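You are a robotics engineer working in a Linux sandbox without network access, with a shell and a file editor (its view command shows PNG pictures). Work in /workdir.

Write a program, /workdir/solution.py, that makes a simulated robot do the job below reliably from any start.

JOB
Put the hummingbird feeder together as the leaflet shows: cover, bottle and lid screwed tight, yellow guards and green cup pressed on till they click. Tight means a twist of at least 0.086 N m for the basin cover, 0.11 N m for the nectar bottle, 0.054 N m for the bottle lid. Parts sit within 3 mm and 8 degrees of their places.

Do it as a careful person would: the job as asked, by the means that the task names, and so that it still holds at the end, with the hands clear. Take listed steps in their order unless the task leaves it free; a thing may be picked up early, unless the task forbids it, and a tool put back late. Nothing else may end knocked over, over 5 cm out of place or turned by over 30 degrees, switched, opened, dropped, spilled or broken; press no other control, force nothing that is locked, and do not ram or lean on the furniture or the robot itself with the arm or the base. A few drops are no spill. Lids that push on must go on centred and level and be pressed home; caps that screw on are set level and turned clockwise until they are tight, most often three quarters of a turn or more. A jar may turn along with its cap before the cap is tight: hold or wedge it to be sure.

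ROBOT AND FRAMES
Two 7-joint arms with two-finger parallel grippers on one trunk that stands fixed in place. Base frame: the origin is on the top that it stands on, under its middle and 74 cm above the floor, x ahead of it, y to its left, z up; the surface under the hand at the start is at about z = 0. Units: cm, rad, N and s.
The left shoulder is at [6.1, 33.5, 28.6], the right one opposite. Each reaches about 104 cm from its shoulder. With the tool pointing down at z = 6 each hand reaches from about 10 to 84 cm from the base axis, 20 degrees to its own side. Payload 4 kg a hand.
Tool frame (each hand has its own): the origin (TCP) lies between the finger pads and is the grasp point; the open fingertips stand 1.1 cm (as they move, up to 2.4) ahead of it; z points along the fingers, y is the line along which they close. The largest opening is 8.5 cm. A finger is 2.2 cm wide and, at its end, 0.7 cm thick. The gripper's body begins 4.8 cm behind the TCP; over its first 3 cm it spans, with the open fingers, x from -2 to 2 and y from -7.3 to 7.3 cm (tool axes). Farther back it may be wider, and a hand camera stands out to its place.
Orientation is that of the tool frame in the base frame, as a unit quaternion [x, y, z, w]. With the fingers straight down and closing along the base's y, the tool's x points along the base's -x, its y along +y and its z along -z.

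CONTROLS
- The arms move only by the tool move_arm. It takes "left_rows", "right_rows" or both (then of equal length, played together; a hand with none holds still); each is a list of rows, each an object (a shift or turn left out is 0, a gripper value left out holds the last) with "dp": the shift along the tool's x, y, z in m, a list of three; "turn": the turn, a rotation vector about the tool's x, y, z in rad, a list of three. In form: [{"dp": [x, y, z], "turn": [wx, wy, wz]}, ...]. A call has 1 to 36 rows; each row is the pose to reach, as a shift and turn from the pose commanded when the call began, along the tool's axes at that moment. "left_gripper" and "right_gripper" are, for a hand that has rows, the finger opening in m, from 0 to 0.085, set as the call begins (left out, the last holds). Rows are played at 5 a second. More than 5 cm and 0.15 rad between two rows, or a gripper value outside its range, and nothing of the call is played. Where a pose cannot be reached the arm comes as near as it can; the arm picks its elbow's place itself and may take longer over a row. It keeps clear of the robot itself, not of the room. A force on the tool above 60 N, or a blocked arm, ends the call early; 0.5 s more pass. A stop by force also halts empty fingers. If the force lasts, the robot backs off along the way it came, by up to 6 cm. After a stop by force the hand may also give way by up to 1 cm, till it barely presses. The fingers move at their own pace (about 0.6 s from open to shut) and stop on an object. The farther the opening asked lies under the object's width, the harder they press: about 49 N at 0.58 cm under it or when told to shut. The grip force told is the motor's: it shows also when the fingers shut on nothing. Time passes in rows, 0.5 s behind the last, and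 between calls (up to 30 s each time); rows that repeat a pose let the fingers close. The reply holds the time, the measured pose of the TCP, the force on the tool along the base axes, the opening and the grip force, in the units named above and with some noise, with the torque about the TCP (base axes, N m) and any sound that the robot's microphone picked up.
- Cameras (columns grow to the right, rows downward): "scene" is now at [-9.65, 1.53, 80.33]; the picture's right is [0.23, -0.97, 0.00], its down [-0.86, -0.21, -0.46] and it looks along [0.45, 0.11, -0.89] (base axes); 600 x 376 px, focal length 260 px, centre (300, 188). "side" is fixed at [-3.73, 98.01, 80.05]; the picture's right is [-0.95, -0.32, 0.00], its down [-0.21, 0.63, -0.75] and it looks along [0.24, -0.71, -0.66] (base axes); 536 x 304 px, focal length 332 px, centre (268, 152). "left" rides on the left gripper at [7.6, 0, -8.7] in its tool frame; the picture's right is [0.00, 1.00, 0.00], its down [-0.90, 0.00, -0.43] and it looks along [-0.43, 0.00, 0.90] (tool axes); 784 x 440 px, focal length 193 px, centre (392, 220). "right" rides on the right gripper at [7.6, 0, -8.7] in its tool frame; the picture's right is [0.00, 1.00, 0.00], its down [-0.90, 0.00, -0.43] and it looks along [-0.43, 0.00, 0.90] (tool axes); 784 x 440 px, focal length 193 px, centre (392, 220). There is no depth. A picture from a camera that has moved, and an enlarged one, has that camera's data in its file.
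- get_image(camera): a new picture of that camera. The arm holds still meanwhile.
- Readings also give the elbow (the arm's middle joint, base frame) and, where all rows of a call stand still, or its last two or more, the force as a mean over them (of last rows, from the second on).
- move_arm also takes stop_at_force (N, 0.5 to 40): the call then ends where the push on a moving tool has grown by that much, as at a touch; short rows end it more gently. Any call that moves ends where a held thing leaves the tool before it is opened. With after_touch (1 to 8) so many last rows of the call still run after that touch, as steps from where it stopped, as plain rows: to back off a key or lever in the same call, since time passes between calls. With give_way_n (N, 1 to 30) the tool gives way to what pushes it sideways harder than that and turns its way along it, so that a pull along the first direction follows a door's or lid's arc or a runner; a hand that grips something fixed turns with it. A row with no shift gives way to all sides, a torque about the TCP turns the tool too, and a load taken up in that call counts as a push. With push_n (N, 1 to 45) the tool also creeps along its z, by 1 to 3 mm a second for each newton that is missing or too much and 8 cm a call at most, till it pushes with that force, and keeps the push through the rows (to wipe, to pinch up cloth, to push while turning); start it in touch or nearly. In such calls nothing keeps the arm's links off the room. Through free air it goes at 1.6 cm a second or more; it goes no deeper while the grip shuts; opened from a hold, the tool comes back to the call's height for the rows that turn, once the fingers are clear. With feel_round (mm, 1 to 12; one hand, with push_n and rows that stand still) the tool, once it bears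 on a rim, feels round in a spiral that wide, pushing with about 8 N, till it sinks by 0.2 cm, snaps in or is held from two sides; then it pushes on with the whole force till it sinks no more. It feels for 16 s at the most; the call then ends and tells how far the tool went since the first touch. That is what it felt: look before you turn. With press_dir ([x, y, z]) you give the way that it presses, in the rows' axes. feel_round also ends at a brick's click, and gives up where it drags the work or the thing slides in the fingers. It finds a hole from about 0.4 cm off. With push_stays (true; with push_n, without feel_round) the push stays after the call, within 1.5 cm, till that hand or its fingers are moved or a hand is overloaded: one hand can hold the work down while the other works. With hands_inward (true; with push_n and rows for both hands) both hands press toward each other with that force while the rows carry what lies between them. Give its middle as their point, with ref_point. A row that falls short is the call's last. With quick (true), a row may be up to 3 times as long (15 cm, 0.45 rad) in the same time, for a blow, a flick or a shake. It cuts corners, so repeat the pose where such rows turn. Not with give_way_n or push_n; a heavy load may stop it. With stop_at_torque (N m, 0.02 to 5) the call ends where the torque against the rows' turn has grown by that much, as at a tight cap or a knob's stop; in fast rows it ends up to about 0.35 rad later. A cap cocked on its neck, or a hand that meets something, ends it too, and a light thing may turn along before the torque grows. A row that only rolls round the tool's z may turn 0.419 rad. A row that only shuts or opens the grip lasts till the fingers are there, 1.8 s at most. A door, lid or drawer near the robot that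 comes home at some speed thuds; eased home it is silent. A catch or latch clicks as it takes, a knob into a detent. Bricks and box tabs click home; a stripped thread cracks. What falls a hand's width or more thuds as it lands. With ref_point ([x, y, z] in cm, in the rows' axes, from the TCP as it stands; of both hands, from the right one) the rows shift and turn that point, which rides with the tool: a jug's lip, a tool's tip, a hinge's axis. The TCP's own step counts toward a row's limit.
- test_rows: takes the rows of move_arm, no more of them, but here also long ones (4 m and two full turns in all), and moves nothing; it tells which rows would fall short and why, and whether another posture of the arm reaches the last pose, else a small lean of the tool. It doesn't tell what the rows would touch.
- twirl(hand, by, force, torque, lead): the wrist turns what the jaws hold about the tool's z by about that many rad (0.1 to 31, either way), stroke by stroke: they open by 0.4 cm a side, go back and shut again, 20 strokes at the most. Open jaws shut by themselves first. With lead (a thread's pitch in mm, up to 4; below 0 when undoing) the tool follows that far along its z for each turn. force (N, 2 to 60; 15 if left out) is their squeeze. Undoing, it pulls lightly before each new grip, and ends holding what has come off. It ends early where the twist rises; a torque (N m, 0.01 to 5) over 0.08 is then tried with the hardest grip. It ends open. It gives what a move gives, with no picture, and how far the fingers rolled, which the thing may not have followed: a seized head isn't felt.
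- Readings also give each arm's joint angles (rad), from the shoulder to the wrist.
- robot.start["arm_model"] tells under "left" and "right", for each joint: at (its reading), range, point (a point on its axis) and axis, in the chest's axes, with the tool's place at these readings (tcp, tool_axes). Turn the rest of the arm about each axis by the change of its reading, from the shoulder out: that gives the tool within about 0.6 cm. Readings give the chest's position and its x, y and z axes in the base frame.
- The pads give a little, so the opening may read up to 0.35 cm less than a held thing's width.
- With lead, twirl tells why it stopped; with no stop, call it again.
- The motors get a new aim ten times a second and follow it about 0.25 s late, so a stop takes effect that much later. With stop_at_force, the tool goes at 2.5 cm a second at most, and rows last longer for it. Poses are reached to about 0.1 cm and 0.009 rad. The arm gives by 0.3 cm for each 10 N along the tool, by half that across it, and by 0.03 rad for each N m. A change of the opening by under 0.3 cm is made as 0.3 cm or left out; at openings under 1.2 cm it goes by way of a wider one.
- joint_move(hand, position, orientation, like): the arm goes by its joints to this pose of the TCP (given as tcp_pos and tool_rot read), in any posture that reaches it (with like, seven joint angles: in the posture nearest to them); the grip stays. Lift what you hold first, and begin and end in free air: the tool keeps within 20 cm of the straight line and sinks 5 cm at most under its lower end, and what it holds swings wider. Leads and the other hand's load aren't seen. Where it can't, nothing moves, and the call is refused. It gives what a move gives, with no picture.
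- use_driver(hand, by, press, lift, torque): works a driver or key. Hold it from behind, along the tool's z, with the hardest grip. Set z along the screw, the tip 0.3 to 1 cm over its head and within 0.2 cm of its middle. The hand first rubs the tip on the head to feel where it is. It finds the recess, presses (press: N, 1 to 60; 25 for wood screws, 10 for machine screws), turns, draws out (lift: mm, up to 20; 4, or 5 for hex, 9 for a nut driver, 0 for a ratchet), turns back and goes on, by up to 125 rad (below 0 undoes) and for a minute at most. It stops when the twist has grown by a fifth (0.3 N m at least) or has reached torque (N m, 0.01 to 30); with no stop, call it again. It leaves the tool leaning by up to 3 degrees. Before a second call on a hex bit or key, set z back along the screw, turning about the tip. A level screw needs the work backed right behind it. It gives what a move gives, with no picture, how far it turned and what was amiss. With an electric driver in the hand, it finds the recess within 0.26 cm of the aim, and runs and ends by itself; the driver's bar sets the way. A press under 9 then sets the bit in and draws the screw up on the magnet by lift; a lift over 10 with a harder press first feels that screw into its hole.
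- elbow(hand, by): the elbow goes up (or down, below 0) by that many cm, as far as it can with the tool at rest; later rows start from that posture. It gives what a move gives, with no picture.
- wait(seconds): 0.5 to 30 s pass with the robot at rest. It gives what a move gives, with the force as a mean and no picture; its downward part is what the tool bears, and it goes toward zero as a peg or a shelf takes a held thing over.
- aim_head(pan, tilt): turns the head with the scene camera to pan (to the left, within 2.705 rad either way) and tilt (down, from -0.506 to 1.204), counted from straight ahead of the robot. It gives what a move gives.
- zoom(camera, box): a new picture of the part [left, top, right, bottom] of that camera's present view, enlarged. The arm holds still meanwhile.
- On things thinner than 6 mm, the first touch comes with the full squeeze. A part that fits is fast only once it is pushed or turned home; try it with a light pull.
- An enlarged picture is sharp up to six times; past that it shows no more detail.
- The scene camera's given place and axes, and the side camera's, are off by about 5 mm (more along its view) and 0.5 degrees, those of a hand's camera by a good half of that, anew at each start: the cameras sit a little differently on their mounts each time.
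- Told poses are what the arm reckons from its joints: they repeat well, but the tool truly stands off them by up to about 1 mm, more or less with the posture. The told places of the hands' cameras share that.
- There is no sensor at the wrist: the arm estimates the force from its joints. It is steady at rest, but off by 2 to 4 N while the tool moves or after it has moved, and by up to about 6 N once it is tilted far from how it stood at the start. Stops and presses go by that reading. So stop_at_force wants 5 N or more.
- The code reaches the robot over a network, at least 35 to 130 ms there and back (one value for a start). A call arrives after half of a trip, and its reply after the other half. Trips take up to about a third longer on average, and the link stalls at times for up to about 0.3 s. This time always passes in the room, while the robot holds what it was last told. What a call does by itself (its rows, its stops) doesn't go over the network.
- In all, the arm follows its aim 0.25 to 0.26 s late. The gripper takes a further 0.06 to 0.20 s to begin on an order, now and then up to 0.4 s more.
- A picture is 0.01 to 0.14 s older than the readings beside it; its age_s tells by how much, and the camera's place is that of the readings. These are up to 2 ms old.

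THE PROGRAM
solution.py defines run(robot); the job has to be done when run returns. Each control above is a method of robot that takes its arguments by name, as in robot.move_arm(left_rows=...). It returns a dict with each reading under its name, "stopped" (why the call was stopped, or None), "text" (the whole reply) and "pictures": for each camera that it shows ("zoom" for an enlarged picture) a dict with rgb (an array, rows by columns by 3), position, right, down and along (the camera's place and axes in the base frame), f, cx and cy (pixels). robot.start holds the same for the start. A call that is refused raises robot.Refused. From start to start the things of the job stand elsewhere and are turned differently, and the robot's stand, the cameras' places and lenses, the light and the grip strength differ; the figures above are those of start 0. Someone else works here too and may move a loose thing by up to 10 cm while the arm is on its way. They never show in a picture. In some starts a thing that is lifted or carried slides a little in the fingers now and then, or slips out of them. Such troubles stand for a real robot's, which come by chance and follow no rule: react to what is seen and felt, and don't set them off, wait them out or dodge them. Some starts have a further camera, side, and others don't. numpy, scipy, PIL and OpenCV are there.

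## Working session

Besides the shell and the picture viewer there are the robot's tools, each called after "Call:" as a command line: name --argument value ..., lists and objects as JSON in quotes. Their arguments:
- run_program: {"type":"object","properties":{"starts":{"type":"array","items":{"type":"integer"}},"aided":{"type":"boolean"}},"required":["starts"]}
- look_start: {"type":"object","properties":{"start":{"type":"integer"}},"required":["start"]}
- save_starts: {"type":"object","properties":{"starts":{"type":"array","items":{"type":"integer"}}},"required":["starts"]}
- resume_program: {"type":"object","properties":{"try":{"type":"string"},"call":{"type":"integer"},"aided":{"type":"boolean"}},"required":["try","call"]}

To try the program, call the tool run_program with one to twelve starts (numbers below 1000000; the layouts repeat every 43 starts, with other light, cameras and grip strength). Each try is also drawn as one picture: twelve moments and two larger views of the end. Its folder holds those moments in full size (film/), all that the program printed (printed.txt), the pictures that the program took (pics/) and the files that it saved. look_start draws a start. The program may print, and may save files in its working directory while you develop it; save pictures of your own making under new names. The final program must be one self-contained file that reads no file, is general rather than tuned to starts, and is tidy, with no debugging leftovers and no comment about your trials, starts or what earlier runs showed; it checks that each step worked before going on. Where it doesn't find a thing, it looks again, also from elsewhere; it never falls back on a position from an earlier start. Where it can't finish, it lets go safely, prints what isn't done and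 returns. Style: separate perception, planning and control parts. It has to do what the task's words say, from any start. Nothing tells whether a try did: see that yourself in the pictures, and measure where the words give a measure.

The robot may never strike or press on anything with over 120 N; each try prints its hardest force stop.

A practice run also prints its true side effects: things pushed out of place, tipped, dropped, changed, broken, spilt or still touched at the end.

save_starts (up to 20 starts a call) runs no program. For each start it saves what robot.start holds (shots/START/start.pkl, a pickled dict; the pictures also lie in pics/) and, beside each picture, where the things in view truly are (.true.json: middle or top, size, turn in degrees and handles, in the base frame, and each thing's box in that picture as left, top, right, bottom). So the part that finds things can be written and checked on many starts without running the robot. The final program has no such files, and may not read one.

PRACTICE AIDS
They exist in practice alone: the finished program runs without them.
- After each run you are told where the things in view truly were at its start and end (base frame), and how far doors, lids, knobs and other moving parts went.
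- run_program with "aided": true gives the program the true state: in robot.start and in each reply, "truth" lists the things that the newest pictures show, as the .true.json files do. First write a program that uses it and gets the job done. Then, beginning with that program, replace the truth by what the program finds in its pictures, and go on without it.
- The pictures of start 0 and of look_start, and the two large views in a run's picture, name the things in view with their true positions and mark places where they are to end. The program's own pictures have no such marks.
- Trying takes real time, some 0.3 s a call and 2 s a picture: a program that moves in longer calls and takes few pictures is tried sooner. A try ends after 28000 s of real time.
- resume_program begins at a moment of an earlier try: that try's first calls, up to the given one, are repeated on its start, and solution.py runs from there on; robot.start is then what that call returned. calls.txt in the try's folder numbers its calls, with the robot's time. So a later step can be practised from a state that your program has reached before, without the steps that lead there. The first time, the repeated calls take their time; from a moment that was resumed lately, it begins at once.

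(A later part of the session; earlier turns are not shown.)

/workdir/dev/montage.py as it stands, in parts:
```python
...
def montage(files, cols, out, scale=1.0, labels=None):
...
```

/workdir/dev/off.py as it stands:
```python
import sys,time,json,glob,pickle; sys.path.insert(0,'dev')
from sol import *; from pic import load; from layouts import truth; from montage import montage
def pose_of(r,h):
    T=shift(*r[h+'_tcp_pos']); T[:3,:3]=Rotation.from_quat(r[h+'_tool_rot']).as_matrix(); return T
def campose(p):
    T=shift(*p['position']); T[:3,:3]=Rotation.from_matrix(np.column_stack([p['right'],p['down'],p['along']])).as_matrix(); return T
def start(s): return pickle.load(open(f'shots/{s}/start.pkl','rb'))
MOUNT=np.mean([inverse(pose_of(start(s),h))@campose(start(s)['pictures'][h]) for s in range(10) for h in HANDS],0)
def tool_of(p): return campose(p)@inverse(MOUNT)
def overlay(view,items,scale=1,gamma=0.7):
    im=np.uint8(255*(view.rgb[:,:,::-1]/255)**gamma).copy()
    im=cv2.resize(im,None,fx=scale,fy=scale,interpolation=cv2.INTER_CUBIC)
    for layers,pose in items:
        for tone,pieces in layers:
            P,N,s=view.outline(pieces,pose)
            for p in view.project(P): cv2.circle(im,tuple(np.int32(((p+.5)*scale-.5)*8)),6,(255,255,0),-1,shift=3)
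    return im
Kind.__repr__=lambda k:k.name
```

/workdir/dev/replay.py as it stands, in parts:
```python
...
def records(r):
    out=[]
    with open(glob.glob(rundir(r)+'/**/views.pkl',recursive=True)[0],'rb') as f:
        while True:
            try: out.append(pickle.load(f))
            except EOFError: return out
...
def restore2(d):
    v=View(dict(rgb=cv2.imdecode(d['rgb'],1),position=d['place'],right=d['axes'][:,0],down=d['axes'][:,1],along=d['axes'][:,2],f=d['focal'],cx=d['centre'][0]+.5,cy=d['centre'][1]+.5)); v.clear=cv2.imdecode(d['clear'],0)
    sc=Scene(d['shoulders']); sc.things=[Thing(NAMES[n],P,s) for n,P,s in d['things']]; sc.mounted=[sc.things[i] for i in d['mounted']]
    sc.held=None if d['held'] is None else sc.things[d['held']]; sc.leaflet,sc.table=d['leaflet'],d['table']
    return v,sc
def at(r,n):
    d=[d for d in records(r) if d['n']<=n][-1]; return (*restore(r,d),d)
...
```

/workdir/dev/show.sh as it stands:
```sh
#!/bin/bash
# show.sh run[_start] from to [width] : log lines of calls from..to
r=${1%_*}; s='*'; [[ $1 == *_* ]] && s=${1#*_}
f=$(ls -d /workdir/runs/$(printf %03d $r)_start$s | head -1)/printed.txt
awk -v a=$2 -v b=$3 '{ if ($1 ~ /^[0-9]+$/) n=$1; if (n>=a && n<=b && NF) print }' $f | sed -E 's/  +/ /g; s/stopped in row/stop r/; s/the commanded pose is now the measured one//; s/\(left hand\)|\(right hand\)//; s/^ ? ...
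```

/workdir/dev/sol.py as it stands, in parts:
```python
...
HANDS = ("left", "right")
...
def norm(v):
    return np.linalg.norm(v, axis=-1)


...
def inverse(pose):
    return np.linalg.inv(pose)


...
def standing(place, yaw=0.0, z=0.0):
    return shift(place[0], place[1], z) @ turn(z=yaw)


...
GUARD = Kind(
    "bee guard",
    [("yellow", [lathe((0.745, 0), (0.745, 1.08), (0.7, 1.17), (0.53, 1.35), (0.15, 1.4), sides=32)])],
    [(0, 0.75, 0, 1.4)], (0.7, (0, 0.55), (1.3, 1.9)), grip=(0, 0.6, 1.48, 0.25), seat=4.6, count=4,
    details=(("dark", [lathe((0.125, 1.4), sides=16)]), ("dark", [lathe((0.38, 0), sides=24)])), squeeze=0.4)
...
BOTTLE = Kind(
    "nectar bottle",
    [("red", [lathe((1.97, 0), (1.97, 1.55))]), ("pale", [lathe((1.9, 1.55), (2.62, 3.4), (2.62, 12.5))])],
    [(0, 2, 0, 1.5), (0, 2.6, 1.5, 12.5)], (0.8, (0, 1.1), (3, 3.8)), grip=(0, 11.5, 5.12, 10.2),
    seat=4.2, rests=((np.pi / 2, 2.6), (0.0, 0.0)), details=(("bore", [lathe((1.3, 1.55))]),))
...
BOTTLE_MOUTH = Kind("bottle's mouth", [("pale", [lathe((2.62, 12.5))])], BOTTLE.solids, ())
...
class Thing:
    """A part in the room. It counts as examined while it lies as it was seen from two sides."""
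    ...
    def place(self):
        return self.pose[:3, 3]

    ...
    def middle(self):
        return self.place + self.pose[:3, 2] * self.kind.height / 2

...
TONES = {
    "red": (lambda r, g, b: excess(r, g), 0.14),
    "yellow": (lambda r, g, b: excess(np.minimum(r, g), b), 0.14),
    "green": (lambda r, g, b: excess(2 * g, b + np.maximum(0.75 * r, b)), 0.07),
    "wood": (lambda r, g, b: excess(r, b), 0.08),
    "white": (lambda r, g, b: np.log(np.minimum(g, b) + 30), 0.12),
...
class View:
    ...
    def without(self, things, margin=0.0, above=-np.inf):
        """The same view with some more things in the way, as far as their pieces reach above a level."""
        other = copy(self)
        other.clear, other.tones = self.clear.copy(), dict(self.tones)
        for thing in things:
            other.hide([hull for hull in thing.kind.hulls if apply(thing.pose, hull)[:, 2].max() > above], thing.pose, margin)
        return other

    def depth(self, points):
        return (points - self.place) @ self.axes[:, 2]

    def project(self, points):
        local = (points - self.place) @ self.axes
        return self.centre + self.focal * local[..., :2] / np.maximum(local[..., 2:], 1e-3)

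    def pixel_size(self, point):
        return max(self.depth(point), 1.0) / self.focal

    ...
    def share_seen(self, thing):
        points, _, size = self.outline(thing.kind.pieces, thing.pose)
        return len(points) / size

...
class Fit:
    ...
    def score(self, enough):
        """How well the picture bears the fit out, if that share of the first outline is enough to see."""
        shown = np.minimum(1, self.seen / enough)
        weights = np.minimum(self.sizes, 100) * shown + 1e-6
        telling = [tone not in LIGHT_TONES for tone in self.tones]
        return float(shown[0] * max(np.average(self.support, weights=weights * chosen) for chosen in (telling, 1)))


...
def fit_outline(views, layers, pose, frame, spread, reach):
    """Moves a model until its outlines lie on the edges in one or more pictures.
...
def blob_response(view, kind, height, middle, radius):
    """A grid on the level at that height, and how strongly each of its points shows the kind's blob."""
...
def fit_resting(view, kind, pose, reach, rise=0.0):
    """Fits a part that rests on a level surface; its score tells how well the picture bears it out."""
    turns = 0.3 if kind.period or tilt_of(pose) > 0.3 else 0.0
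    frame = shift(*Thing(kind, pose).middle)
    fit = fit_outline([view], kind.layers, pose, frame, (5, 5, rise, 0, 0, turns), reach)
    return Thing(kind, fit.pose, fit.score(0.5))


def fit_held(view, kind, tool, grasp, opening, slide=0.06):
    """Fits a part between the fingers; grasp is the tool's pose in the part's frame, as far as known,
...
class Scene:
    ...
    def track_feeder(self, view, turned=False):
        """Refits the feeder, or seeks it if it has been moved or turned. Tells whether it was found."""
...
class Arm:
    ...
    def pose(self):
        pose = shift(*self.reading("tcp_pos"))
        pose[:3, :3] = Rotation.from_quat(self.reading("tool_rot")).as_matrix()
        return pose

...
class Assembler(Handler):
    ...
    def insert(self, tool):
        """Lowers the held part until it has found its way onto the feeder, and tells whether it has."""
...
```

```bash
cd /workdir && dev/show.sh 56_22 395 424 230
```

```text
395 . l 4r {saf: 10} [26.11,-20.01,12.28] F [1.3,0.0,1.6] Tz 0.2 w 6.53 g 0.0 
396 . l 6r {gripper: 0.0422} [26.1,-20.01,12.3] F [1.0,0.1,1.4] Tz 0.21 w 5.05 g 51.1 
397 . l 5r [26.16,-20.01,18.26] F [-0.1,3.0,-2.6] Tz 0.15 w 5.05 g 50.8 
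397 > line_up
398 . l J [16.22,6.93,19.27] F [-0.3,0.3,-0.3] Tz 0.23 w 5.05 g 51.0 
398 > sight_feeder
399 < track_feeder True cover [27.93 9.81] z2.58 y179 t0.0 s1.80 TRUE [27.9,10.0] y-1.0 t0 z[2.6,5.5] best 0.90 
399 < fit_held bottle [16.17 6.88] z6.98 y90 t0.9 s0.88 TRUE [16.2,7.0] y-91.0 t1 z[7.0,19.5] in tool [ 0.06 0.06 12.29] was [-0.02 0.04 12.3 ] rot [-0.02 0.92 0. ] 
399 < fit_held bottle [16.19 6.89] z7.02 y90 t0.7 s0.87 TRUE [16.2,7.0] y-91.0 t1 z[7.0,19.5] in tool [ 0.07 0.06 12.25] was [-0.02 0.04 12.3 ] rot [0.02 0.75 0. ] 
399 < line_up P([27.85 9.85 12.29] y15) 
399 > insert P([27.85 9.85 12.29] y15)
400 . l 5r [27.82,9.97,19.29] F [0.2,1.1,0.0] Tz 0.21 w 5.0 g 50.7 
401 . l 2r [27.84,9.79,18.2] F [0.6,0.2,0.1] Tz 0.3 w 5.0 g 50.7 
402 . l 5r [27.87,9.87,18.1] F [1.4,-0.9,-1.3] Tz 0.21 w 5.0 g 51.3 
403 . l 5r [27.86,9.82,18.16] F [2.5,-0.2,-1.2] Tz 0.22 w 5.0 g 51.0 
404 . l 5r [27.89,9.87,18.14] F [2.7,1.0,-0.8] Tz 0.16 w 5.0 g 51.1 
405 . l 5r [27.79,9.84,18.14] F [1.4,0.4,0.3] Tz 0.31 w 5.0 g 51.4 
406 . l 5r [27.83,9.81,18.11] F [1.9,-0.3,-1.0] Tz 0.14 w 5.0 g 50.6 
407 . l 5r {saf: 6} [27.87,9.85,17.88] F [2.3,-0.7,-0.1] Tz 0.32 w 5.0 g 50.7 stop r 4 : the force on the tool changed by as much as was asked; the commanded pose now lies on the rows line,as far along as the tool got
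408 . l 3r {saf: 6} [27.87,9.86,17.88] F [2.3,-0.5,-0.3] Tz 0.26 w 5.0 g 51.2 stop r 3 : the force on the tool changed by as much as was asked; the commanded pose now lies on the rows line,as far along as the tool got
409 . l 4r {push_n: 9,feel_round: 2} [27.89,9.71,17.91] F [3.3,4.9,7.2] Tz 0.16 w 5.0 g 50.8 the left tool went since the first touch: [0.04,-0.1,0.02]
410 . l 3r {push_n: 3} [27.84,9.66,17.92] F [3.8,4.1,2.7] Tz 0.18 w 5.0 g 50.7 
411 . l 3r [27.83,9.79,19.11] F [0.4,-0.2,-4.3] Tz 0.08 w 5.0 g 50.9 
411 > line_up
412 . l J [27.78,9.73,22.18] F [0.3,1.0,-2.7] Tz 0.0 w 5.0 g 51.1 
413 . l J [16.27,6.72,19.32] F [2.5,0.6,-3.2] Tz 0.26 w 5.0 g 50.5 
413 > sight_feeder
414 < track_feeder False cover [27.93 9.81] z2.58 y179 t0.0 s1.80 TRUE [16.3,6.8] y-1.0 t0 z[4.0,7.0] best 0.43 
415 < track_feeder True cover [16.41 6.74] z2.58 y-174 t0.0 s1.80 TRUE [16.3,6.8] y-1.0 t0 z[4.0,7.0] best 0.47 
415 < fit_held bottle [16.32 6.69] z7.03 y90 t1.3 s0.00 TRUE [16.3,6.8] y-90.0 t0 z[6.4,19.0] in tool [ 0.18 0.06 12.29] was [ 0.06 0.06 12.29] rot [-0.01 0.26 -0. ] 
415 < fit_held bottle [16.32 6.69] z7.05 y90 t1.3 s0.00 TRUE [16.3,6.8] y-90.0 t0 z[6.4,19.0] in tool [ 0.18 0.06 12.27] was [ 0.06 0.06 12.29] rot [-0.01 0.26 0. ] 
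415 !! TROUBLE sight_feeder the nectar bottle isnt where it was between the fingers
415 > empty_hand
415 > set_down P([34. 8. 0.] y-60)
416 . l J [16.2,6.7,22.38] F [2.6,0.5,-4.6] Tz 0.12 w 5.0 g 50.5 
417 . l J [33.63,7.64,18.0] F [-5.6,-2.6,14.2] Tz 0.19 w 5.0 g 51.3 
418 < fit_held bottle [33.32 7.5 ] z5.73 y-60 t4.9 s0.67 TRUE [33.4,7.6] y120.0 t2 z[5.0,17.7] in tool [ 0.8 0.2 12.27] was [ 0.06 0.06 12.29] rot [-0.74 3.56 0. ] 
418 < fit_held bottle [33.39 7.54] z5.21 y-60 t3.9 s0.75 TRUE [33.4,7.6] y120.0 t2 z[5.0,17.7] in tool [ 0.62 0.16 12.79] was [ 0.06 0.06 12.29] rot [-0.52 2.64 0. ] 
418 < update 
 block [31.39 -4.96] z0.00 y32 t0.0 s1.28 TRUE [31.5,-4.9] y-148.0 t0 z[0.0,1.3] missing [] 
419 . l 1r [34.06,7.59,17.54] F [-8.4,-3.6,31.3] Tz 0.21 w 5.05 g 51.4 
420 . l 13r {saf: 8.0} [34.18,7.44,16.95] F [1.4,2.2,-2.3] Tz 0.16 w 5.05 g 51.1 stop r 4 : the force on the tool changed by as much as was asked; the commanded pose now lies on the rows line,as far along as the tool got
421 . l 11r {saf: 8.0} [34.15,7.45,16.76] F [0.9,1.1,-1.7] Tz 0.28 w 5.05 g 51.3 stop r 3 : the force on the tool changed by as much as was asked; the commanded pose now lies on the rows line,as far along as the tool got
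422 . l 11r {saf: 8.0} [34.12,7.44,16.77] F [0.7,0.5,-1.7] Tz 0.18 w 5.05 g 50.6 stop r 3 : the force on the tool changed by as much as was asked; the commanded pose now lies on the rows line,as far along as the tool got
423 . l 1r [33.77,7.88,17.59] F [0.2,-0.3,-5.2] Tz 0.08 w 5.05 g 51.0 
423 !! TROUBLE set_down something is in the way of the nectar bottle
423 > empty_hand
423 > set_down P([34. 8. 0.] y0)
424 . l J [34.04,7.67,17.78] F [2.3,2.0,-4.0] Tz 0.22 w 5.05 g 50.7 
```

```bash
cd /workdir && for r in 56_34 56_5; do dev/show.sh $r 245 385 250 | grep -E "fit_held|TROUBLE|track_feeder|lies_as" | head -40; echo; done
```

```text
246 < track_feeder True cover [40.79 51.38] z2.58 y79 t0.0 s1.80 TRUE [40.8,51.3] y79.0 t0 z[2.6,5.5] best 0.84 
248 < lies_as_thought True 
255 < track_feeder True cover [40.82 51.39] z2.58 y79 t0.0 s1.80 TRUE [40.8,51.3] y79.0 t0 z[2.6,5.5] best 0.81 
255 < fit_held guard [40.1 45.41] z6.91 y-23 t0.5 s0.42 TRUE [40.1,45.5] y-5.0 t1 z[6.9,8.3] in tool [-0.02 -0.01 2.79] was [ 0.07 -0. 2.79] rot [-0. 0.01 -0. ] 
255 < fit_held guard [40.07 45.74] z7.32 y-23 t0.5 s1.00 TRUE [40.1,45.5] y-5.0 t1 z[6.9,8.3] in tool [ 0.31 -0. 2.38] was [ 0.07 -0. 2.79] rot [-0. 0.03 -0. ] 
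255 !! TROUBLE sight_feeder the bee guard isnt where it was between the fingers
258 < fit_held guard [44.03 36.16] z5.05 y120 t0.2 s1.00 TRUE [44.0,36.1] y139.0 t0 z[5.1,6.5] in tool [-0.02 0.02 2.8 ] was [ 0.07 -0. 2.79] rot [ 0. -0.02 0. ] 
258 < fit_held guard [44.12 36.31] z4.80 y120 t0.2 s1.00 TRUE [44.0,36.1] y139.0 t0 z[5.1,6.5] in tool [-0.2 0.03 3.05] was [ 0.07 -0. 2.79] rot [ 0. -0. 0.] 
263 < lies_as_thought True 
265 < lies_as_thought True 
273 < track_feeder True cover [40.88 51.35] z2.58 y80 t0.0 s1.80 TRUE [40.8,51.3] y79.0 t0 z[2.6,5.5] best 0.84 
273 < fit_held guard [35.16 52.95] z6.86 y-148 t0.4 s0.74 TRUE [35.2,52.9] y-131.0 t0 z[6.9,8.3] in tool [-0.07 0.02 2.78] was [-0.04 0. 2.78] rot [0. 0.03 0. ] 
273 < fit_held guard [35.24 52.91] z6.99 y-148 t0.4 s0.78 TRUE [35.2,52.9] y-131.0 t0 z[6.9,8.3] in tool [0.02 0.02 2.65] was [-0.04 0. 2.78] rot [ 0. 0.02 -0. ] 
281 < track_feeder True cover [40.89 51.27] z2.58 y80 t0.0 s1.80 TRUE [40.9,51.3] y79.0 t0 z[2.6,5.5] best 0.89 
291 < track_feeder True cover [40.94 51.34] z2.58 y80 t0.0 s1.80 TRUE [40.9,51.3] y79.0 t0 z[2.6,5.5] best 0.86 
293 < lies_as_thought True 
300 < track_feeder True cover [40.89 51.39] z2.58 y79 t0.0 s1.80 TRUE [40.9,51.3] y79.0 t0 z[2.6,5.5] best 0.79 
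300 < fit_held guard [39.4 45.58] z6.88 y168 t0.5 s0.40 TRUE [39.4,45.6] y-109.0 t0 z[6.9,8.3] in tool [-0.08 -0.01 2.69] was [ 0.01 -0. 2.69] rot [-0. 0.01 -0. ] 
300 < fit_held guard [39.56 45.89] z7.31 y168 t0.5 s1.00 TRUE [39.4,45.6] y-109.0 t0 z[6.9,8.3] in tool [ 0.27 -0.01 2.26] was [ 0.01 -0. 2.69] rot [ 0. 0.03 -0. ] 
300 !! TROUBLE sight_feeder the bee guard isnt where it was between the fingers
303 < fit_held guard [44.03 36.14] z5.00 y0 t0.2 s1.00 TRUE [44.0,36.1] y83.0 t0 z[5.0,6.4] in tool [-0.1 0.01 2.7 ] was [ 0.01 -0. 2.69] rot [ 0. -0.02 -0. ] 
303 < fit_held guard [44.06 36.29] z4.79 y0 t0.2 s1.00 TRUE [44.0,36.1] y83.0 t0 z[5.0,6.4] in tool [-0.25 0.01 2.91] was [ 0.01 -0. 2.69] rot [ 0. -0. 0.] 
308 < lies_as_thought True 
310 < lies_as_thought True 
318 < track_feeder True cover [40.9 51.38] z2.58 y79 t0.0 s1.80 TRUE [40.9,51.3] y79.0 t0 z[2.6,5.5] best 0.85 
318 < fit_held guard [39.31 45.66] z6.85 y167 t0.4 s0.44 TRUE [39.3,45.7] y-109.0 t0 z[6.9,8.3] in tool [-0.13 0. 2.65] was [-0.03 0. 2.65] rot [0. 0.01 0. ] 
318 < fit_held guard [39.49 45.99] z7.31 y167 t0.4 s0.97 TRUE [39.3,45.7] y-109.0 t0 z[6.9,8.3] in tool [0.25 0. 2.19] was [-0.03 0. 2.65] rot [0. 0.03 0. ] 
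318 !! TROUBLE sight_feeder the bee guard isnt where it was between the fingers
321 < fit_held guard [44.03 36.07] z4.98 y-0 t0.2 s1.00 TRUE [44.0,36.0] y95.0 t0 z[5.0,6.4] in tool [-0.14 0.02 2.66] was [-0.03 0. 2.65] rot [ 0. -0.02 -0. ] 
321 < fit_held guard [44.07 36.22] z4.78 y-0 t0.2 s1.00 TRUE [44.0,36.0] y95.0 t0 z[5.0,6.4] in tool [-0.29 0.03 2.87] was [-0.03 0. 2.65] rot [ 0. -0.01 -0. ] 
326 < lies_as_thought True 
328 < lies_as_thought True 
336 < track_feeder True cover [40.89 51.41] z2.58 y79 t0.0 s1.80 TRUE [40.9,51.3] y79.0 t0 z[2.6,5.5] best 0.82 
336 < fit_held guard [39.37 45.65] z6.84 y167 t0.4 s0.40 TRUE [39.4,45.7] y-98.0 t0 z[6.8,8.2] in tool [-0.11 -0.01 2.73] was [-0.02 -0. 2.73] rot [-0. 0.01 -0. ] 
336 < fit_held guard [39.57 46.02] z7.35 y167 t0.4 s0.97 TRUE [39.4,45.7] y-98.0 t0 z[6.8,8.2] in tool [ 0.31 -0.01 2.22] was [-0.02 -0. 2.73] rot [ 0. 0.04 -0. ] 
336 !! TROUBLE sight_feeder the bee guard isnt where it was between the fingers
338 < fit_held guard [43.79 35.95] z4.99 y120 t0.0 s1.00 TRUE [43.9,36.0] y-145.0 t3 z[5.0,6.5] in tool [-0.19 -0. 2.72] was [-0.02 -0. 2.73] rot [ 0. 0.03 -0. ] 
338 < fit_held guard [43.88 35.97] z5.12 y120 t0.0 s1.00 TRUE [43.9,36.0] y-145.0 t3 z[5.0,6.5] in tool [-0.1 -0. 2.59] was [-0.02 -0. 2.73] rot [ 0. 0.01 -0. ] 
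343 < lies_as_thought True 
345 < lies_as_thought True 

246 < track_feeder True cover [34.32 20.8 ] z2.58 y-16 t0.0 s0.45 TRUE [34.3,20.8] y-16.0 t0 z[2.6,5.5] best 0.91 
257 < track_feeder True cover [34.35 20.82] z2.58 y-16 t0.0 s0.45 TRUE [34.3,20.8] y-16.0 t0 z[2.6,5.5] best 0.91 
259 < lies_as_thought True 
267 < track_feeder True cover [34.31 20.75] z2.58 y-16 t0.0 s0.45 TRUE [34.3,20.8] y-16.0 t0 z[2.6,5.5] best 0.86 
267 < fit_held guard [39.84 18.75] z6.87 y57 t0.3 s0.43 TRUE [39.8,18.8] y-138.0 t0 z[6.9,8.3] in tool [-0.04 -0.01 2.7 ] was [-0.02 0. 2.7 ] rot [-0. 0.01 0. ] 
267 < fit_held guard [39.53 18.96] z7.32 y57 t0.3 s1.00 TRUE [39.8,18.8] y-138.0 t0 z[6.9,8.3] in tool [ 0.33 -0.02 2.25] was [-0.02 0. 2.7 ] rot [-0. 0.04 0. ] 
267 !! TROUBLE sight_feeder the bee guard isnt where it was between the fingers
269 < fit_held guard [48.02 11.95] z4.99 y0 t0.2 s1.00 TRUE [48.0,12.0] y166.0 t0 z[5.0,6.4] in tool [-0.05 -0.02 2.7 ] was [-0.02 0. 2.7 ] rot [-0. 0.02 0. ] 
269 < fit_held guard [48.02 11.88] z4.89 y0 t0.2 s1.00 TRUE [48.0,12.0] y166.0 t0 z[5.0,6.4] in tool [-0.12 -0.02 2.8 ] was [-0.02 0. 2.7 ] rot [-0. 0.03 0. ] 
274 < lies_as_thought True 
276 < lies_as_thought True 
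283 < track_feeder True cover [34.29 20.77] z2.58 y-16 t0.0 s0.45 TRUE [34.3,20.8] y-16.0 t0 z[2.6,5.5] best 0.85 
283 < fit_held guard [39.84 18.67] z6.94 y57 t0.5 s0.40 TRUE [39.8,18.7] y-138.0 t1 z[6.9,8.3] in tool [-0.05 -0.01 2.7 ] was [-0.02 0. 2.7 ] rot [-0. 0.01 -0. ] 
283 < fit_held guard [39.53 18.87] z7.38 y57 t0.4 s1.00 TRUE [39.8,18.7] y-138.0 t1 z[6.9,8.3] in tool [ 0.31 -0.01 2.26] was [-0.02 0. 2.7 ] rot [-0. 0.04 -0. ] 
283 !! TROUBLE sight_feeder the bee guard isnt where it was between the fingers
285 < fit_held guard [48. 11.95] z4.99 y-0 t0.1 s1.00 TRUE [48.0,12.0] y165.0 t0 z[5.0,6.4] in tool [-0.05 -0.01 2.7 ] was [-0.02 0. 2.7 ] rot [-0. 0.01 -0. ] 
285 < fit_held guard [48. 11.9] z4.91 y-0 t0.1 s1.00 TRUE [48.0,12.0] y165.0 t0 z[5.0,6.4] in tool [-0.1 -0.01 2.78] was [-0.02 0. 2.7 ] rot [-0. 0.02 -0. ] 
290 < lies_as_thought True 
292 < lies_as_thought True 
299 < track_feeder True cover [34.31 20.76] z2.58 y-16 t0.0 s0.45 TRUE [34.3,20.8] y-16.0 t0 z[2.6,5.5] best 0.83 
299 < fit_held guard [39.85 18.73] z6.88 y57 t0.4 s0.48 TRUE [39.8,18.8] y-138.0 t0 z[6.9,8.3] in tool [-0.06 -0.01 2.74] was [ 0. -0. 2.74] rot [-0. 0.01 0. ] 
299 < fit_held guard [39.51 18.95] z7.38 y57 t0.4 s1.00 TRUE [39.8,18.8] y-138.0 t0 z[6.9,8.3] in tool [ 0.34 -0.01 2.24] was [ 0. -0. 2.74] rot [-0. 0.04 0. ] 
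307 < track_feeder True cover [34.31 20.83] z2.58 y-16 t0.0 s0.45 TRUE [34.3,20.8] y-16.0 t0 z[2.6,5.5] best 0.87 
318 < track_feeder True cover [34.33 20.8 ] z2.58 y-16 t0.0 s0.45 TRUE [34.3,20.8] y-16.0 t0 z[2.6,5.5] best 0.91 
330 < track_feeder True cover [34.38 20.87] z2.58 y-16 t0.0 s0.45 TRUE [34.3,20.8] y-16.0 t0 z[2.6,5.5] best 0.80 
330 < fit_held ring [30.82 18.87] z6.99 y35 t0.2 s0.96 TRUE [30.8,18.8] y-60.0 t0 z[7.0,7.4] in tool [ 0. -0.03 1.89] was [ 0.01 -0. 1.9 ] rot [ 0. -0.17 0. ] 
330 < fit_held ring [30.88 18.9 ] z7.11 y35 t0.1 s0.97 TRUE [30.8,18.8] y-60.0 t0 z[7.0,7.4] in tool [ 0.07 -0.03 1.77] was [ 0.01 -0. 1.9 ] rot [-0.01 -0.1 0. ] 
338 < track_feeder True cover [34.43 20.95] z2.58 y-16 t0.0 s0.45 TRUE [34.3,20.8] y-16.0 t0 z[2.6,5.5] best 0.57 
349 < fit_held bottle [ 44.57 -11.41] z4.91 y-60 t0.6 s0.00 TRUE [44.5,-11.5] y121.0 t1 z[4.9,17.5] in tool [-8.46 0.03 4.94] was [-8.32 0.07 5.01] rot [-0.17 -0.47 -0. ] 
349 < fit_held bottle [ 44.57 -11.42] z4.88 y-60 t0.6 s0.00 TRUE [44.5,-11.5] y121.0 t1 z[4.9,17.5] in tool [-8.49 0.03 4.95] was [-8.32 0.07 5.01] rot [-0.17 -0.6 -0. ] 
365 !! TROUBLE track_down the nectar bottle is not where it was
```

```bash
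cd /workdir && cat > /tmp/t2.py <<'EOF'
import sys; sys.path.insert(0,'dev')
from replay import *
ims=[]
for r,n in (('56_34',255),('56_34',273),('56_5',267)):
    v,sc,d=at(r,n); tool,_,w=d['arms'][d['hand']]
    for slide in (0.06,1.0):
        t=fit_held(v,GUARD,tool,d['grasp'],w,slide)
        L=GUARD.layers+list(GUARD.details)
        f=fit_outline([v],L,t.pose,t.pose,(1e-4,0,0,0,0,0),0.1); print(r,n,slide,round(t.score,2),f.sizes,f.seen.round(2),f.support.round(2))
        im=overlay(v,[(L,t.pose)],3); c=(v.project(t.middle[None])[0]*3).astype(int); k=int(1.6/v.pixel_size(t.middle)*3)
        ims.append(cv2.resize(cv2.getRectSubPix(im,(2*k,2*k),tuple(map(float,c))),(300,300)))
montage(ims,6,'view/m.png',0.8)
EOF
python3 /tmp/t2.py
```

```text
56_34 255 0.06 0.42 [118.  19.   1.] [0.3 1.  0. ] [0.34 1.   0.  ]
56_34 255 1.0 1.0 [118.  20.   1.] [0.29 1.   0.  ] [1. 1. 0.]
56_34 273 0.06 0.74 [118.  20.   1.] [0.33 1.   0.  ] [0.64 1.   0.  ]
56_34 273 1.0 0.78 [118.  20.   1.] [0.32 1.   0.  ] [0.74 1.   0.  ]
56_5 267 0.06 0.43 [118.  20.   1.] [0.3 1.  0. ] [0.31 1.   0.  ]
56_5 267 1.0 1.0 [118.  21.   1.] [0.28 1.   0.  ] [1. 1. 0.]
```

View /workdir/view/m.png

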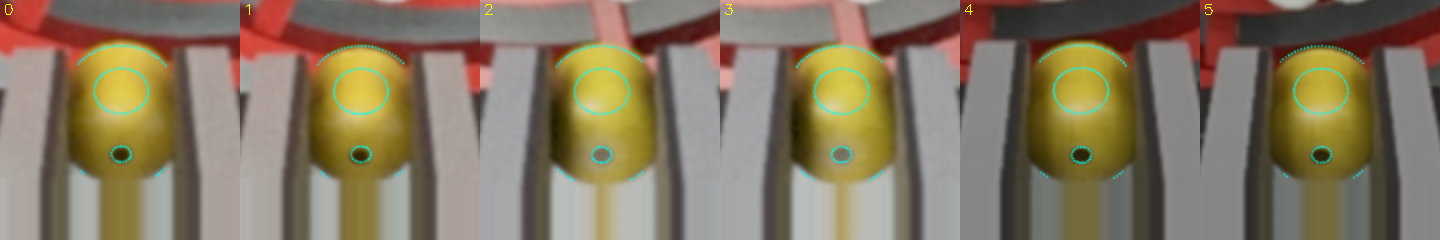

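```bash
cd /workdir && cat > dev/t_heldg.py <<'EOF'
import sys; sys.path.insert(0,'dev')
from replay import *
import sol
S=[]
for r in ('54_1','54_3','54_34','56_1','56_34','56_5','56_22','52_8'):
    try: R=records(r)
    except Exception: continue
    for d in R:
        if d['held'] is not None and d['things'][d['held']][0]=='bee guard' and d['truth'] and d['camera'] in HANDS and 'rgb' in d: S.append((r,d))
    records.cache_clear()
print(len(S))
V={'now':TONES['yellow'],
   'sqrt':(lambda r,g,b:(np.minimum(r,g)-b)/np.sqrt(np.minimum(r,g)+b+16)/14,0.12),
   'lin':(lambda r,g,b:(np.minimum(r,g)-b)/200,0.1),
   'byred':(lambda r,g,b:(np.minimum(r,g)-b)/(r+40),0.14),
   'byred2':(lambda r,g,b:(np.minimum(r,g)-b)/(np.maximum(r,b)+60),0.12)}
for name,tone in V.items():
    TONES['yellow']=tone; out=[]
    for r,d in S:
        v,sc=restore2(d); tool,_,w=d['arms'][d['hand']]
        f,l=(fit_held(v,GUARD,tool,d['grasp'],w,s) for s in (0.06,1.0))
        T=min([t for t in d['truth'] if t['name']=='bee guard'],key=lambda t:norm(np.array(t['centre'])-f.middle))
        e=tool[:3,:3].T@(f.middle-np.array([*T['centre'][:2],np.mean(T['foot_top_z'])]))
        out.append((f.score,l.score,e[0],e[1],e[2],(l.middle-f.middle)@tool[:3,2]))
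    o=np.array(out); print(name,'firm min/p10/med',np.percentile(o[:,0],[0,10,50]).round(2),'ex mean/sd',o[:,2].mean().round(3),o[:,2].std().round(3),'ey',o[:,3].std().round(3),'slide',np.percentile(o[:,5],[0,10,50,90,100]).round(2))
EOF
python3 dev/t_heldg.py
```

```text
63Traceback (most recent call last):
  File "/workdir/dev/t_heldg.py", line 22, in <module>
    T=min([t for t in d['truth'] if t['name']=='bee guard'],key=lambda t:norm(np.array(t['centre'])-f.middle))
ValueError: min() iterable argument is empty
```

```bash
cd /workdir && sed -i "s/and d\['truth'\] and d\['camera'\]/and any(t['name']=='bee guard' and t['foot_top_z'][0]>4.8 for t in d['truth'] or []) and d['camera']/" dev/t_heldg.py && sed -i "s/out.append((f.score/out+=[] if norm(e)>1 else [(f.score/; s/@tool\[:3,2\]))$/@tool[:3,2])]/" dev/t_heldg.py && python3 dev/t_heldg.py
```

```text
55
now firm min/p10/med [0.36 0.43 0.74] ex mean/sd -0.101 0.081 ey 0.037 slide [-0.54 -0.45 -0.25  0.12  0.32]
sqrt firm min/p10/med [0.55 0.71 0.94] ex mean/sd -0.113 0.101 ey 0.037 slide [-0.42 -0.36 -0.21  0.04  0.18]
lin firm min/p10/med [0.54 0.67 0.87] ex mean/sd -0.116 0.11 ey 0.037 slide [-0.44 -0.25 -0.18 -0.03  0.06]
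byred firm min/p10/med [0.58 0.68 0.95] ex mean/sd -0.113 0.101 ey 0.037 slide [-0.39 -0.33 -0.21 -0.    0.13]
byred2 firm min/p10/med [0.61 0.68 0.95] ex mean/sd -0.113 0.103 ey 0.038 slide [-0.41 -0.32 -0.21 -0.01  0.12]
```

```bash
cd /workdir && cat >> dev/t_heldg.py <<'EOF'
print()
TONES['yellow']=V['byred2']; det=GUARD.details
for name,dd in (('dot',det),('nodot',())):
    GUARD.details=dd; out=[]
    for r,d in S:
        v,sc=restore2(d); tool,_,w=d['arms'][d['hand']]
        f=fit_held(v,GUARD,tool,d['grasp'],w,0.06); g=tool@inverse(d['grasp'])
        T=min([t for t in d['truth'] if t['name']=='bee guard'],key=lambda t:norm(np.array(t['centre'])-f.middle)); c=np.array([*T['centre'][:2],np.mean(T['foot_top_z'])])
        e=tool[:3,:3].T@(f.middle-c); e0=tool[:3,:3].T@(Thing(GUARD,g).middle-c)
        C=[t for t in d['truth'] if t['name']=='basin cover']; ec=np.full(3,np.nan)
        if C and norm((f.middle-sc.site)[:2])<8 and sc.track_feeder(v.without([sc.held],0.01)): ec=tool[:3,:3].T@((sc.site-C[0]['centre'])*(1,1,0))
        if norm(e)<1: out.append((r,*e,*e0,ec[0]))
    for r in sorted({o[0] for o in out}): print(name,r,sum(o[0]==r for o in out),np.nanmean([o[1:] for o in out if o[0]==r],0).round(2))
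EOF
python3 dev/t_heldg.py 2>/dev/null | tail -17
```

```text
byred firm min/p10/med [0.58 0.68 0.95] ex mean/sd -0.113 0.101 ey 0.037 slide [-0.39 -0.33 -0.21 -0.    0.13]
byred2 firm min/p10/med [0.61 0.68 0.95] ex mean/sd -0.113 0.103 ey 0.038 slide [-0.41 -0.32 -0.21 -0.01  0.12]

dot 54_1 14 [-0.22  0.01  0.03 -0.09  0.01  0.04 -0.01]
dot 54_3 4 [-0.06 -0.    0.04 -0.03 -0.02  0.04  0.01]
dot 54_34 6 [-0.22  0.   -0.   -0.2   0.    0.    0.03]
dot 56_1 2 [-0.01 -0.02 -0.   -0.08 -0.02 -0.    0.08]
dot 56_22 4 [-0.08 -0.03 -0.   -0.07 -0.04  0.   -0.  ]
dot 56_34 16 [-0.05  0.    0.03  0.03 -0.    0.03  0.07]
dot 56_5 9 [-0.05 -0.02  0.01 -0.03 -0.    0.02 -0.01]
nodot 54_1 14 [-0.19  0.01  0.03 -0.09  0.01  0.04 -0.01]
nodot 54_3 4 [-0.02 -0.01  0.04 -0.03 -0.02  0.04  0.01]
nodot 54_34 6 [-0.21  0.    0.   -0.2   0.    0.    0.03]
nodot 56_1 2 [ 0.02 -0.02 -0.01 -0.08 -0.02 -0.    0.08]
nodot 56_22 4 [-0.04 -0.04 -0.   -0.07 -0.04  0.   -0.  ]
nodot 56_34 16 [-0.01 -0.    0.03  0.03 -0.    0.03  0.07]
nodot 56_5 9 [-0.01 -0.01  0.02 -0.03 -0.    0.02 -0.01]
```

```bash
cd /workdir && cat > /tmp/t3.py <<'EOF'
import sys; sys.path.insert(0,'dev')
from replay import *
V={'now':TONES['yellow'],'byred2':(lambda r,g,b:(np.minimum(r,g)-b)/(np.maximum(r,b)+60),0.12),'byred3':(lambda r,g,b:(np.minimum(r,g)-b)/(np.maximum(r,b)+30),0.13)}
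out={k:[] for k in V}
for r in ('54_3','56_1','56_34','56_5','56_22','52_8'):
    for d in records(r):
        if not d['truth'] or 'rgb' not in d or d['n']>260: continue
        G=[t for t in d['truth'] if t['name']=='bee guard' and t['foot_top_z'][0]<0.2 and t['tilt']<5]
        if not G: continue
        for name,tone in V.items():
            TONES['yellow']=tone; v,sc=restore2(d)
            for t in G:
                g=Thing(GUARD,standing(t['centre']))
                if v.depth(g.place)<5 or v.share_seen(g)<0.9: continue
                f=fit_resting(v,GUARD,g.pose,0.8); f=fit_resting(v,GUARD,f.pose,0.6)
                L=fit_outline([v],GUARD.layers+list(GUARD.details),f.pose,f.pose,(1,1,0,0,0,0),0.5).likeness
                out[name].append((v.pixel_size(g.place),f.score,blob_response(v,GUARD,0.7,f.place,1.0)[1].max(),L))
    records.cache_clear()
for name,o in out.items():
    o=np.array(o)
    for lo,hi in ((0,0.05),(0.05,0.12),(0.12,1)):
        s=o[(o[:,0]>=lo)&(o[:,0]<hi)]; print(name,lo,len(s),'score',np.percentile(s[:,1],[2,10,50]).round(2),'blob',np.percentile(s[:,2],[2,10,50]).round(2),'like',np.percentile(s[:,3],[2,10,50]).round(2))
EOF
python3 /tmp/t3.py
```

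```text
now 0 44 score [0.94 0.99 1.  ] blob [3.47 3.61 3.79] like [0.7  0.75 0.86]
now 0.05 126 score [0.49 0.96 1.  ] blob [3.15 3.4  3.62] like [0.32 0.63 0.78]
now 0.12 129 score [0.57 1.   1.  ] blob [1.01 1.53 2.96] like [0.23 0.34 0.45]
byred2 0 44 score [0.63 0.79 0.99] blob [3.   3.1  3.46] like [0.71 0.76 0.84]
byred2 0.05 126 score [0.5  0.82 1.  ] blob [2.76 2.94 3.27] like [0.49 0.72 0.87]
byred2 0.12 129 score [1. 1. 1.] blob [1.27 1.84 2.79] like [0.26 0.31 0.48]
byred3 0 44 score [0.78 0.95 1.  ] blob [3.16 3.3  3.66] like [0.71 0.77 0.86]
byred3 0.05 126 score [0.51 0.97 1.  ] blob [2.85 3.11 3.4 ] like [0.49 0.66 0.86]
byred3 0.12 129 score [1. 1. 1.] blob [1.32 1.94 2.87] like [0.26 0.29 0.47]
```

```bash
cd /workdir && dev/show.sh 56_34 418 452 200 | grep -v "joint\| J " | head -70
```

```text
418 . l 5r [40.99,51.38,7.85] F [-1.2,1.7,-0.9] Tz -0.11 w 3.12 g 1.8 
419 . l 3r [41.05,51.42,7.4] F [-0.6,3.1,1.9] Tz 0.05 w 3.12 g 2.0 
420 . l 4r {gripper: 0.0345} [41.06,51.4,7.0] F [-1.2,1.4,-0.3] Tz 0.0 w 4.0 g 31.2 
421 . l 4r {saf: 5} [41.06,51.39,6.98] F [-1.1,1.7,-1.4] Tz -0.06 w 4.0 g 28.3 stop r 3 : the force on the tool changed by as much as was asked; the commanded pose now lies on the rows line,as far alo
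422 . l 4r {saf: 5} [41.03,51.42,6.88] F [-0.3,1.5,-1.5] Tz -0.04 w 4.0 g 27.9 stop r 3 : the force on the tool changed by as much as was asked; the commanded pose now lies on the rows line,as far alo
423 . l 3r {push_n: 8,feel_round: 2} [40.98,51.44,6.61] F [1.6,-1.7,7.4] Tz -0.14 w 4.0 g 27.8 the left tool went since the first touch: [-0.08,0.03,-0.22]
424 . l 3r {push_n: 3} [40.93,51.48,6.61] F [1.8,-1.3,2.8] Tz 0.01 w 4.0 g 28.5 
425 . l 2r {gripper: 0.045} [40.93,51.47,6.61] F [-0.2,0.9,-1.1] Tz 0.01 w 4.47 g 0.2 
426 . l 4r [40.69,51.56,10.92] F [-0.8,2.3,-2.6] Tz -0.05 w 4.47 g 0.1 
426 > inspect ring [40.89 51.44] z3.80 y66 t0.0 s0.80 TRUE [40.9,51.5] y-56.0 t19 z[4.2,6.0]
427 < track_feeder True cover [40.98 51.53] z2.58 y77 t0.0 s1.80 TRUE [40.9,51.5] y77.0 t0 z[2.6,5.5] best 0.87 
427 < fit_seated ring [40.69 51.31] z3.80 y66 t0.0 s0.50 TRUE [40.9,51.5] y-56.0 t19 z[4.2,6.0] 
427 > track_down ring [40.69 51.31] z3.80 y66 t0.0 s0.80 TRUE [40.9,51.5] y-56.0 t19 z[4.2,6.0]
431 < likely_spots [[40.9,51.5,5.1],[41.4,49.5,1.5],[32.9,52.0,3.9],[35.9,44.9,1.9]] 
435 < examine ring [40.96 51.55] z4.96 y1 t21.9 s0.52 TRUE [40.9,51.5] y-56.0 t19 z[4.2,6.0] 
435 < track_down None ring [40.96 51.55] z4.96 y1 t21.9 s0.80 TRUE [40.9,51.5] y-56.0 t19 z[4.2,6.0] (1.1s cpu)
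435 !! TROUBLE inspect the seal ring doesnt sit in its place
435 > empty_hand
435 > mount seal ring
435 > fetch ring [40.96 51.55] z4.96 y1 t21.9 s0.80 TRUE [40.9,51.5] y-56.0 t19 z[4.2,6.0]
435 < next_move Move(left c2.6 lean0 goal None) 
436 . l 2r {gripper: 0.049} [44.98,43.4,15.17] F [-1.2,4.0,-1.7] Tz 0.06 w 4.88 g 0.1 
437 > confirm ring [40.96 51.55] z4.96 y1 t21.9 s0.80 TRUE [40.9,51.5] y-56.0 t19 z[4.2,6.0]
438 < lies_as_thought True 
438 < next_move Move(left c2.3 lean0 goal None) 
438 > close_on ring [40.96 51.55] z4.96 y1 t21.9 s0.80 TRUE [40.9,51.5] y-56.0 t19 z[4.2,6.0] P([-0. 0. 1.95] y30)
439 . l 1r [42.77,52.56,13.75] F [-0.4,2.7,-0.4] Tz 0.22 w 4.88 g 0.1 
440 . l 11r {saf: 12} [41.75,52.02,8.42] F [-1.3,2.5,-1.8] Tz 0.07 w 4.88 g 0.1 
441 . l 5r {saf: 10} [41.56,51.77,6.8] F [1.0,2.4,0.0] Tz -0.01 w 4.88 g 0.1 
442 . l 6r {gripper: 0.031} [41.52,51.85,6.8] F [1.3,1.7,0.5] Tz -0.08 w 4.0 g 37.7 
443 . l 2r {gripper: 0.049} [41.52,51.85,6.79] F [0.9,1.9,0.0] Tz -0.05 w 4.88 g 0.1 
444 . l 3r [42.82,52.46,13.78] F [0.1,3.3,-0.8] Tz 0.26 w 4.88 g 0.2 
444 > track_down ring [40.96 51.55] z4.96 y1 t21.9 s0.80 TRUE [40.9,51.5] y-56.0 t19 z[4.1,6.0]
448 < likely_spots [[41.0,51.6,5.1],[34.8,51.6,2.7],[34.8,48.3,0.3],[41.0,58.0,2.3]] 
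452 < examine ring [40.97 51.56] z4.96 y59 t19.2 s0.60 TRUE [40.9,51.5] y-56.0 t19 z[4.1,6.0] 
452 < track_down None ring [40.97 51.56] z4.96 y59 t19.2 s0.80 TRUE [40.9,51.5] y-56.0 t19 z[4.1,6.0] (1.0s cpu)
452 !! TROUBLE close_on the fingers missed the seal ring
452 > empty_hand
452 > mount seal ring
452 > fetch ring [40.97 51.56] z4.96 y59 t19.2 s0.80 TRUE [40.9,51.5] y-56.0 t19 z[4.1,6.0]
452 < next_move Move(left c2.5 lean0 goal None) 
```

```bash
cd /workdir && dev/show.sh 56_5 345 400 190 | grep -v " \. " | head -40; python3 dev/replay.py 56_5 3 0.6 349 355 356 359 364 366
```

```text
347 > set_down P([ 46. -14. 0.] y-60)
349 < fit_held bottle [ 44.57 -11.41] z4.91 y-60 t0.6 s0.00 TRUE [44.5,-11.5] y121.0 t1 z[4.9,17.5] in tool [-8.46 0.03 4.94] was [-8.32 0.07 5.01] rot [-0.17 -0.47 -0. ] 
349 < fit_held bottle [ 44.57 -11.42] z4.88 y-60 t0.6 s0.00 TRUE [44.5,-11.5] y121.0 t1 z[4.9,17.5] in tool [-8.49 0.03 4.95] was [-8.32 0.07 5.01] rot [-0.17 -0.6 -0. ] 
349 < update [] missing [] 
353 > confirm bottle [ 46. -14.] z0.00 y-60 t0.0 s1.48 TRUE [45.9,-14.0] y121.0 t0 z[0.0,12.5]
354 < update 
 bottle [ 45.98 -13.93] z0.00 y-60 t0.0 s1.48 TRUE [45.9,-14.0] y121.0 t0 z[0.0,12.5] missing [] 
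354 < next_move Move(left c0.3 lean0 goal None) 
357 REFUSED joint_move was refused: it found no way there; nothing moved
359 > confirm bottle [ 45.98 -13.93] z0.00 y-60 t0.0 s1.48 TRUE [45.9,-14.0] y121.0 t0 z[0.0,12.5]
360 < update [] missing [] 
361 < update 
 block [39.5 2.52] z0.00 y85 t0.0 s1.48 TRUE [39.6,2.4] y-95.0 t0 z[0.0,1.3] missing [] 
361 > track_down bottle [ 45.98 -13.93] z0.00 y-60 t0.0 s1.48 TRUE [45.9,-14.0] y121.0 t0 z[0.0,12.5]
365 < likely_spots [] 
365 !! TROUBLE track_down the nectar bottle is not where it was
365 > empty_hand
365 > mount nectar bottle
365 > search nectar bottle
387 < survey None lid[18. 19.]0.8 bott[ 47. -13.]0.4 moat[ 8. -8.]1.1 bloc[41. 3.]1.6 missing [] (3.9s cpu)
387 > fetch bottle [ 46.9 -12.99] z0.00 y0 t0.0 s0.41 TRUE [45.9,-14.0] y121.0 t0 z[0.0,12.5]
387 < next_move Move(left c0.3 lean0 goal None) 
388 > confirm bottle [ 46.9 -12.99] z0.00 y0 t0.0 s0.41 TRUE [45.9,-14.0] y121.0 t0 z[0.0,12.5]
389 < update [] missing [] 
390 < update 
 block [39.58 2.56] z0.00 y85 t0.0 s1.63 TRUE [39.6,2.4] y-95.0 t0 z[0.0,1.3] missing [] 
390 > track_down bottle [ 46.9 -12.99] z0.00 y0 t0.0 s0.41 TRUE [45.9,-14.0] y121.0 t0 z[0.0,12.5]
394 < likely_spots [[39.5,0.3,0.7]] 
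398 < examine bottle [39.4 -5.71] z1.06 y115 t97.3 s0.11 TRUE [45.9,-14.0] y121.0 t0 z[0.0,12.5] 
398 !! TROUBLE track_down the nectar bottle is not where it was
398 > empty_hand
398 > mount nectar bottle
398 > search nectar bottle
```

View /workdir/view/m.png

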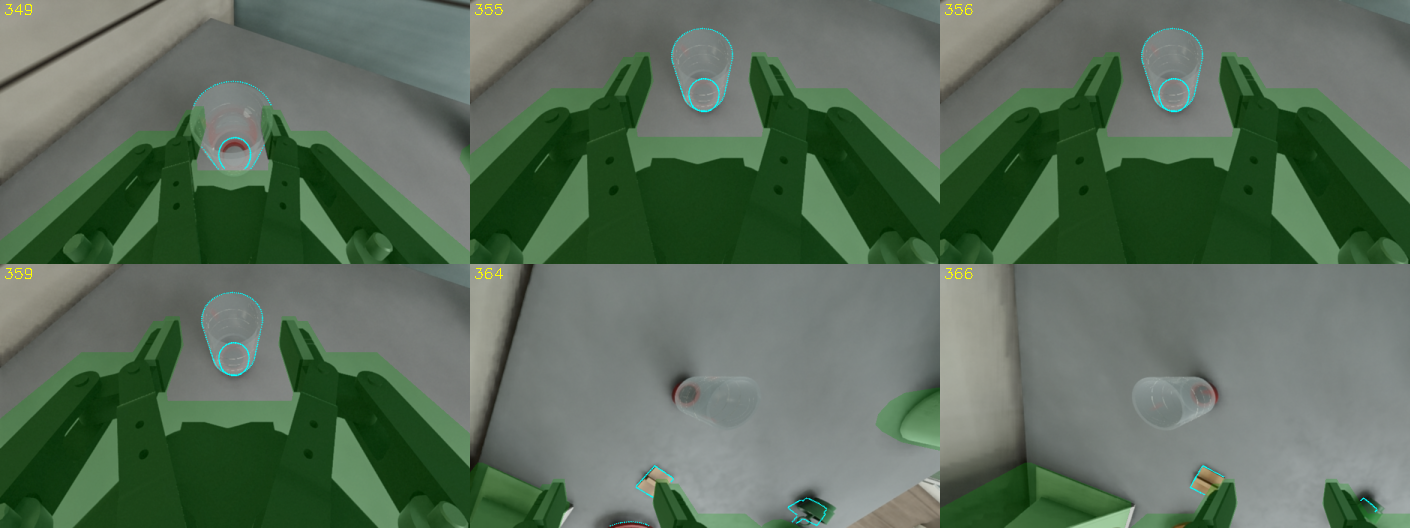

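```bash
cd /workdir && cat > /tmp/t4.py <<'EOF'
import sys; sys.path.insert(0,'dev')
from replay import *
ims=[]
for r in ('56_5','56_22','54_3'):
  for d in records(r):
    T=[t for t in d['truth'] or [] if t['name']=='nectar bottle' and t['tilt']<5 and t['foot_top_z'][0]<0.2]
    if not T or d['camera'] not in HANDS or d['held'] is not None or d['n']>400 and r=='56_5': continue
    v,sc=restore2(d); b=Thing(BOTTLE,standing(T[0]['centre']))
    if v.pixel_size(b.middle)>0.1 or v.share_seen(b)<0.3: continue
    f=fit_outline([v],BOTTLE.layers,b.pose,b.pose,(5,5,0,0,0,0),0.6); print(r,d['n'],f.pose[:2,3]-b.place[:2],round(f.score(.5),2),f.sizes,f.seen.round(2),f.support.round(2), round(fit_resting(v,BOTTLE_MOUTH,b.pose,.6).score,2))
    c=v.project(b.middle[None])[0]; k=int(8/v.pixel_size(b.middle)); im=np.uint8(255*(v.rgb[...,::-1]/255)**0.7)
    ims.append(cv2.resize(cv2.getRectSubPix(im,(2*k,2*k),tuple(map(float,c))),(300,300)))
montage(ims[:12],6,'view/m.png',0.8)
EOF
python3 /tmp/t4.py
```

```text
56_5 354 [0.08273471 0.06780208] 0.88 [ 28. 118.] [1. 1.] [0.46 1.  ] 0.67
56_5 360 [-0.0461183   0.00654875] 0.54 [ 25. 118.] [1. 1.] [0.   0.68] 0.47
56_5 361 [-0.04423792  0.00835192] 0.54 [ 23. 118.] [1. 1.] [0.   0.66] 0.47
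56_5 363 [-0.08392742 -0.11481606] 0.73 [ 44. 118.] [1. 1.] [0.8  0.69] 0.53
56_5 365 [-0.01386941 -0.02298902] 0.92 [ 43. 118.] [1. 1.] [0.74 1.  ] 0.86
56_5 379 [-0.03108197 -0.49255219] 0.96 [ 55. 118.] [1. 1.] [0.89 1.  ] 0.73
56_5 389 [0.02584918 0.03735275] 0.57 [  8. 118.] [1. 1.] [0.   0.62] 0.3
56_5 390 [0.03677521 0.04092469] 0.55 [ 13. 118.] [1. 1.] [0.   0.63] 0.33
56_5 392 [-0.07691756 -0.12713883] 0.76 [ 47. 118.] [1. 1.] [0.85 0.71] 0.54
56_5 394 [-0.04063808 -0.01945457] 0.89 [ 40. 118.] [1. 1.] [0.62 1.  ] 0.9
56_22 388 [-0.06313288  0.05105606] 0.95 [ 46. 118.] [0.54 1.  ] [0.84 1.  ] 0.74
56_22 392 [ 0.02584638 -0.0321348 ] 0.79 [ 25. 118.] [1. 1.] [0.16 0.95] 0.75
54_3 315 [0.01373294 0.03905457] 0.0 [  1. 118.] [0. 1.] [0.   0.93] 0.75
54_3 316 [-0.00838199  0.02049155] 0.0 [  1. 118.] [0. 1.] [0.   0.97] 0.8
54_3 357 [0.05976132 0.02745117] 0.59 [ 37. 118.] [1. 1.] [0.32 0.69] 0.5
54_3 368 [-0.08334561  0.00759593] 0.97 [ 57. 118.] [1.   0.74] [0.93 1.  ] 0.48
54_3 375 [-0.01689826 -0.02046757] 0.63 [ 27. 118.] [1. 1.] [0.   0.81] 0.59
```

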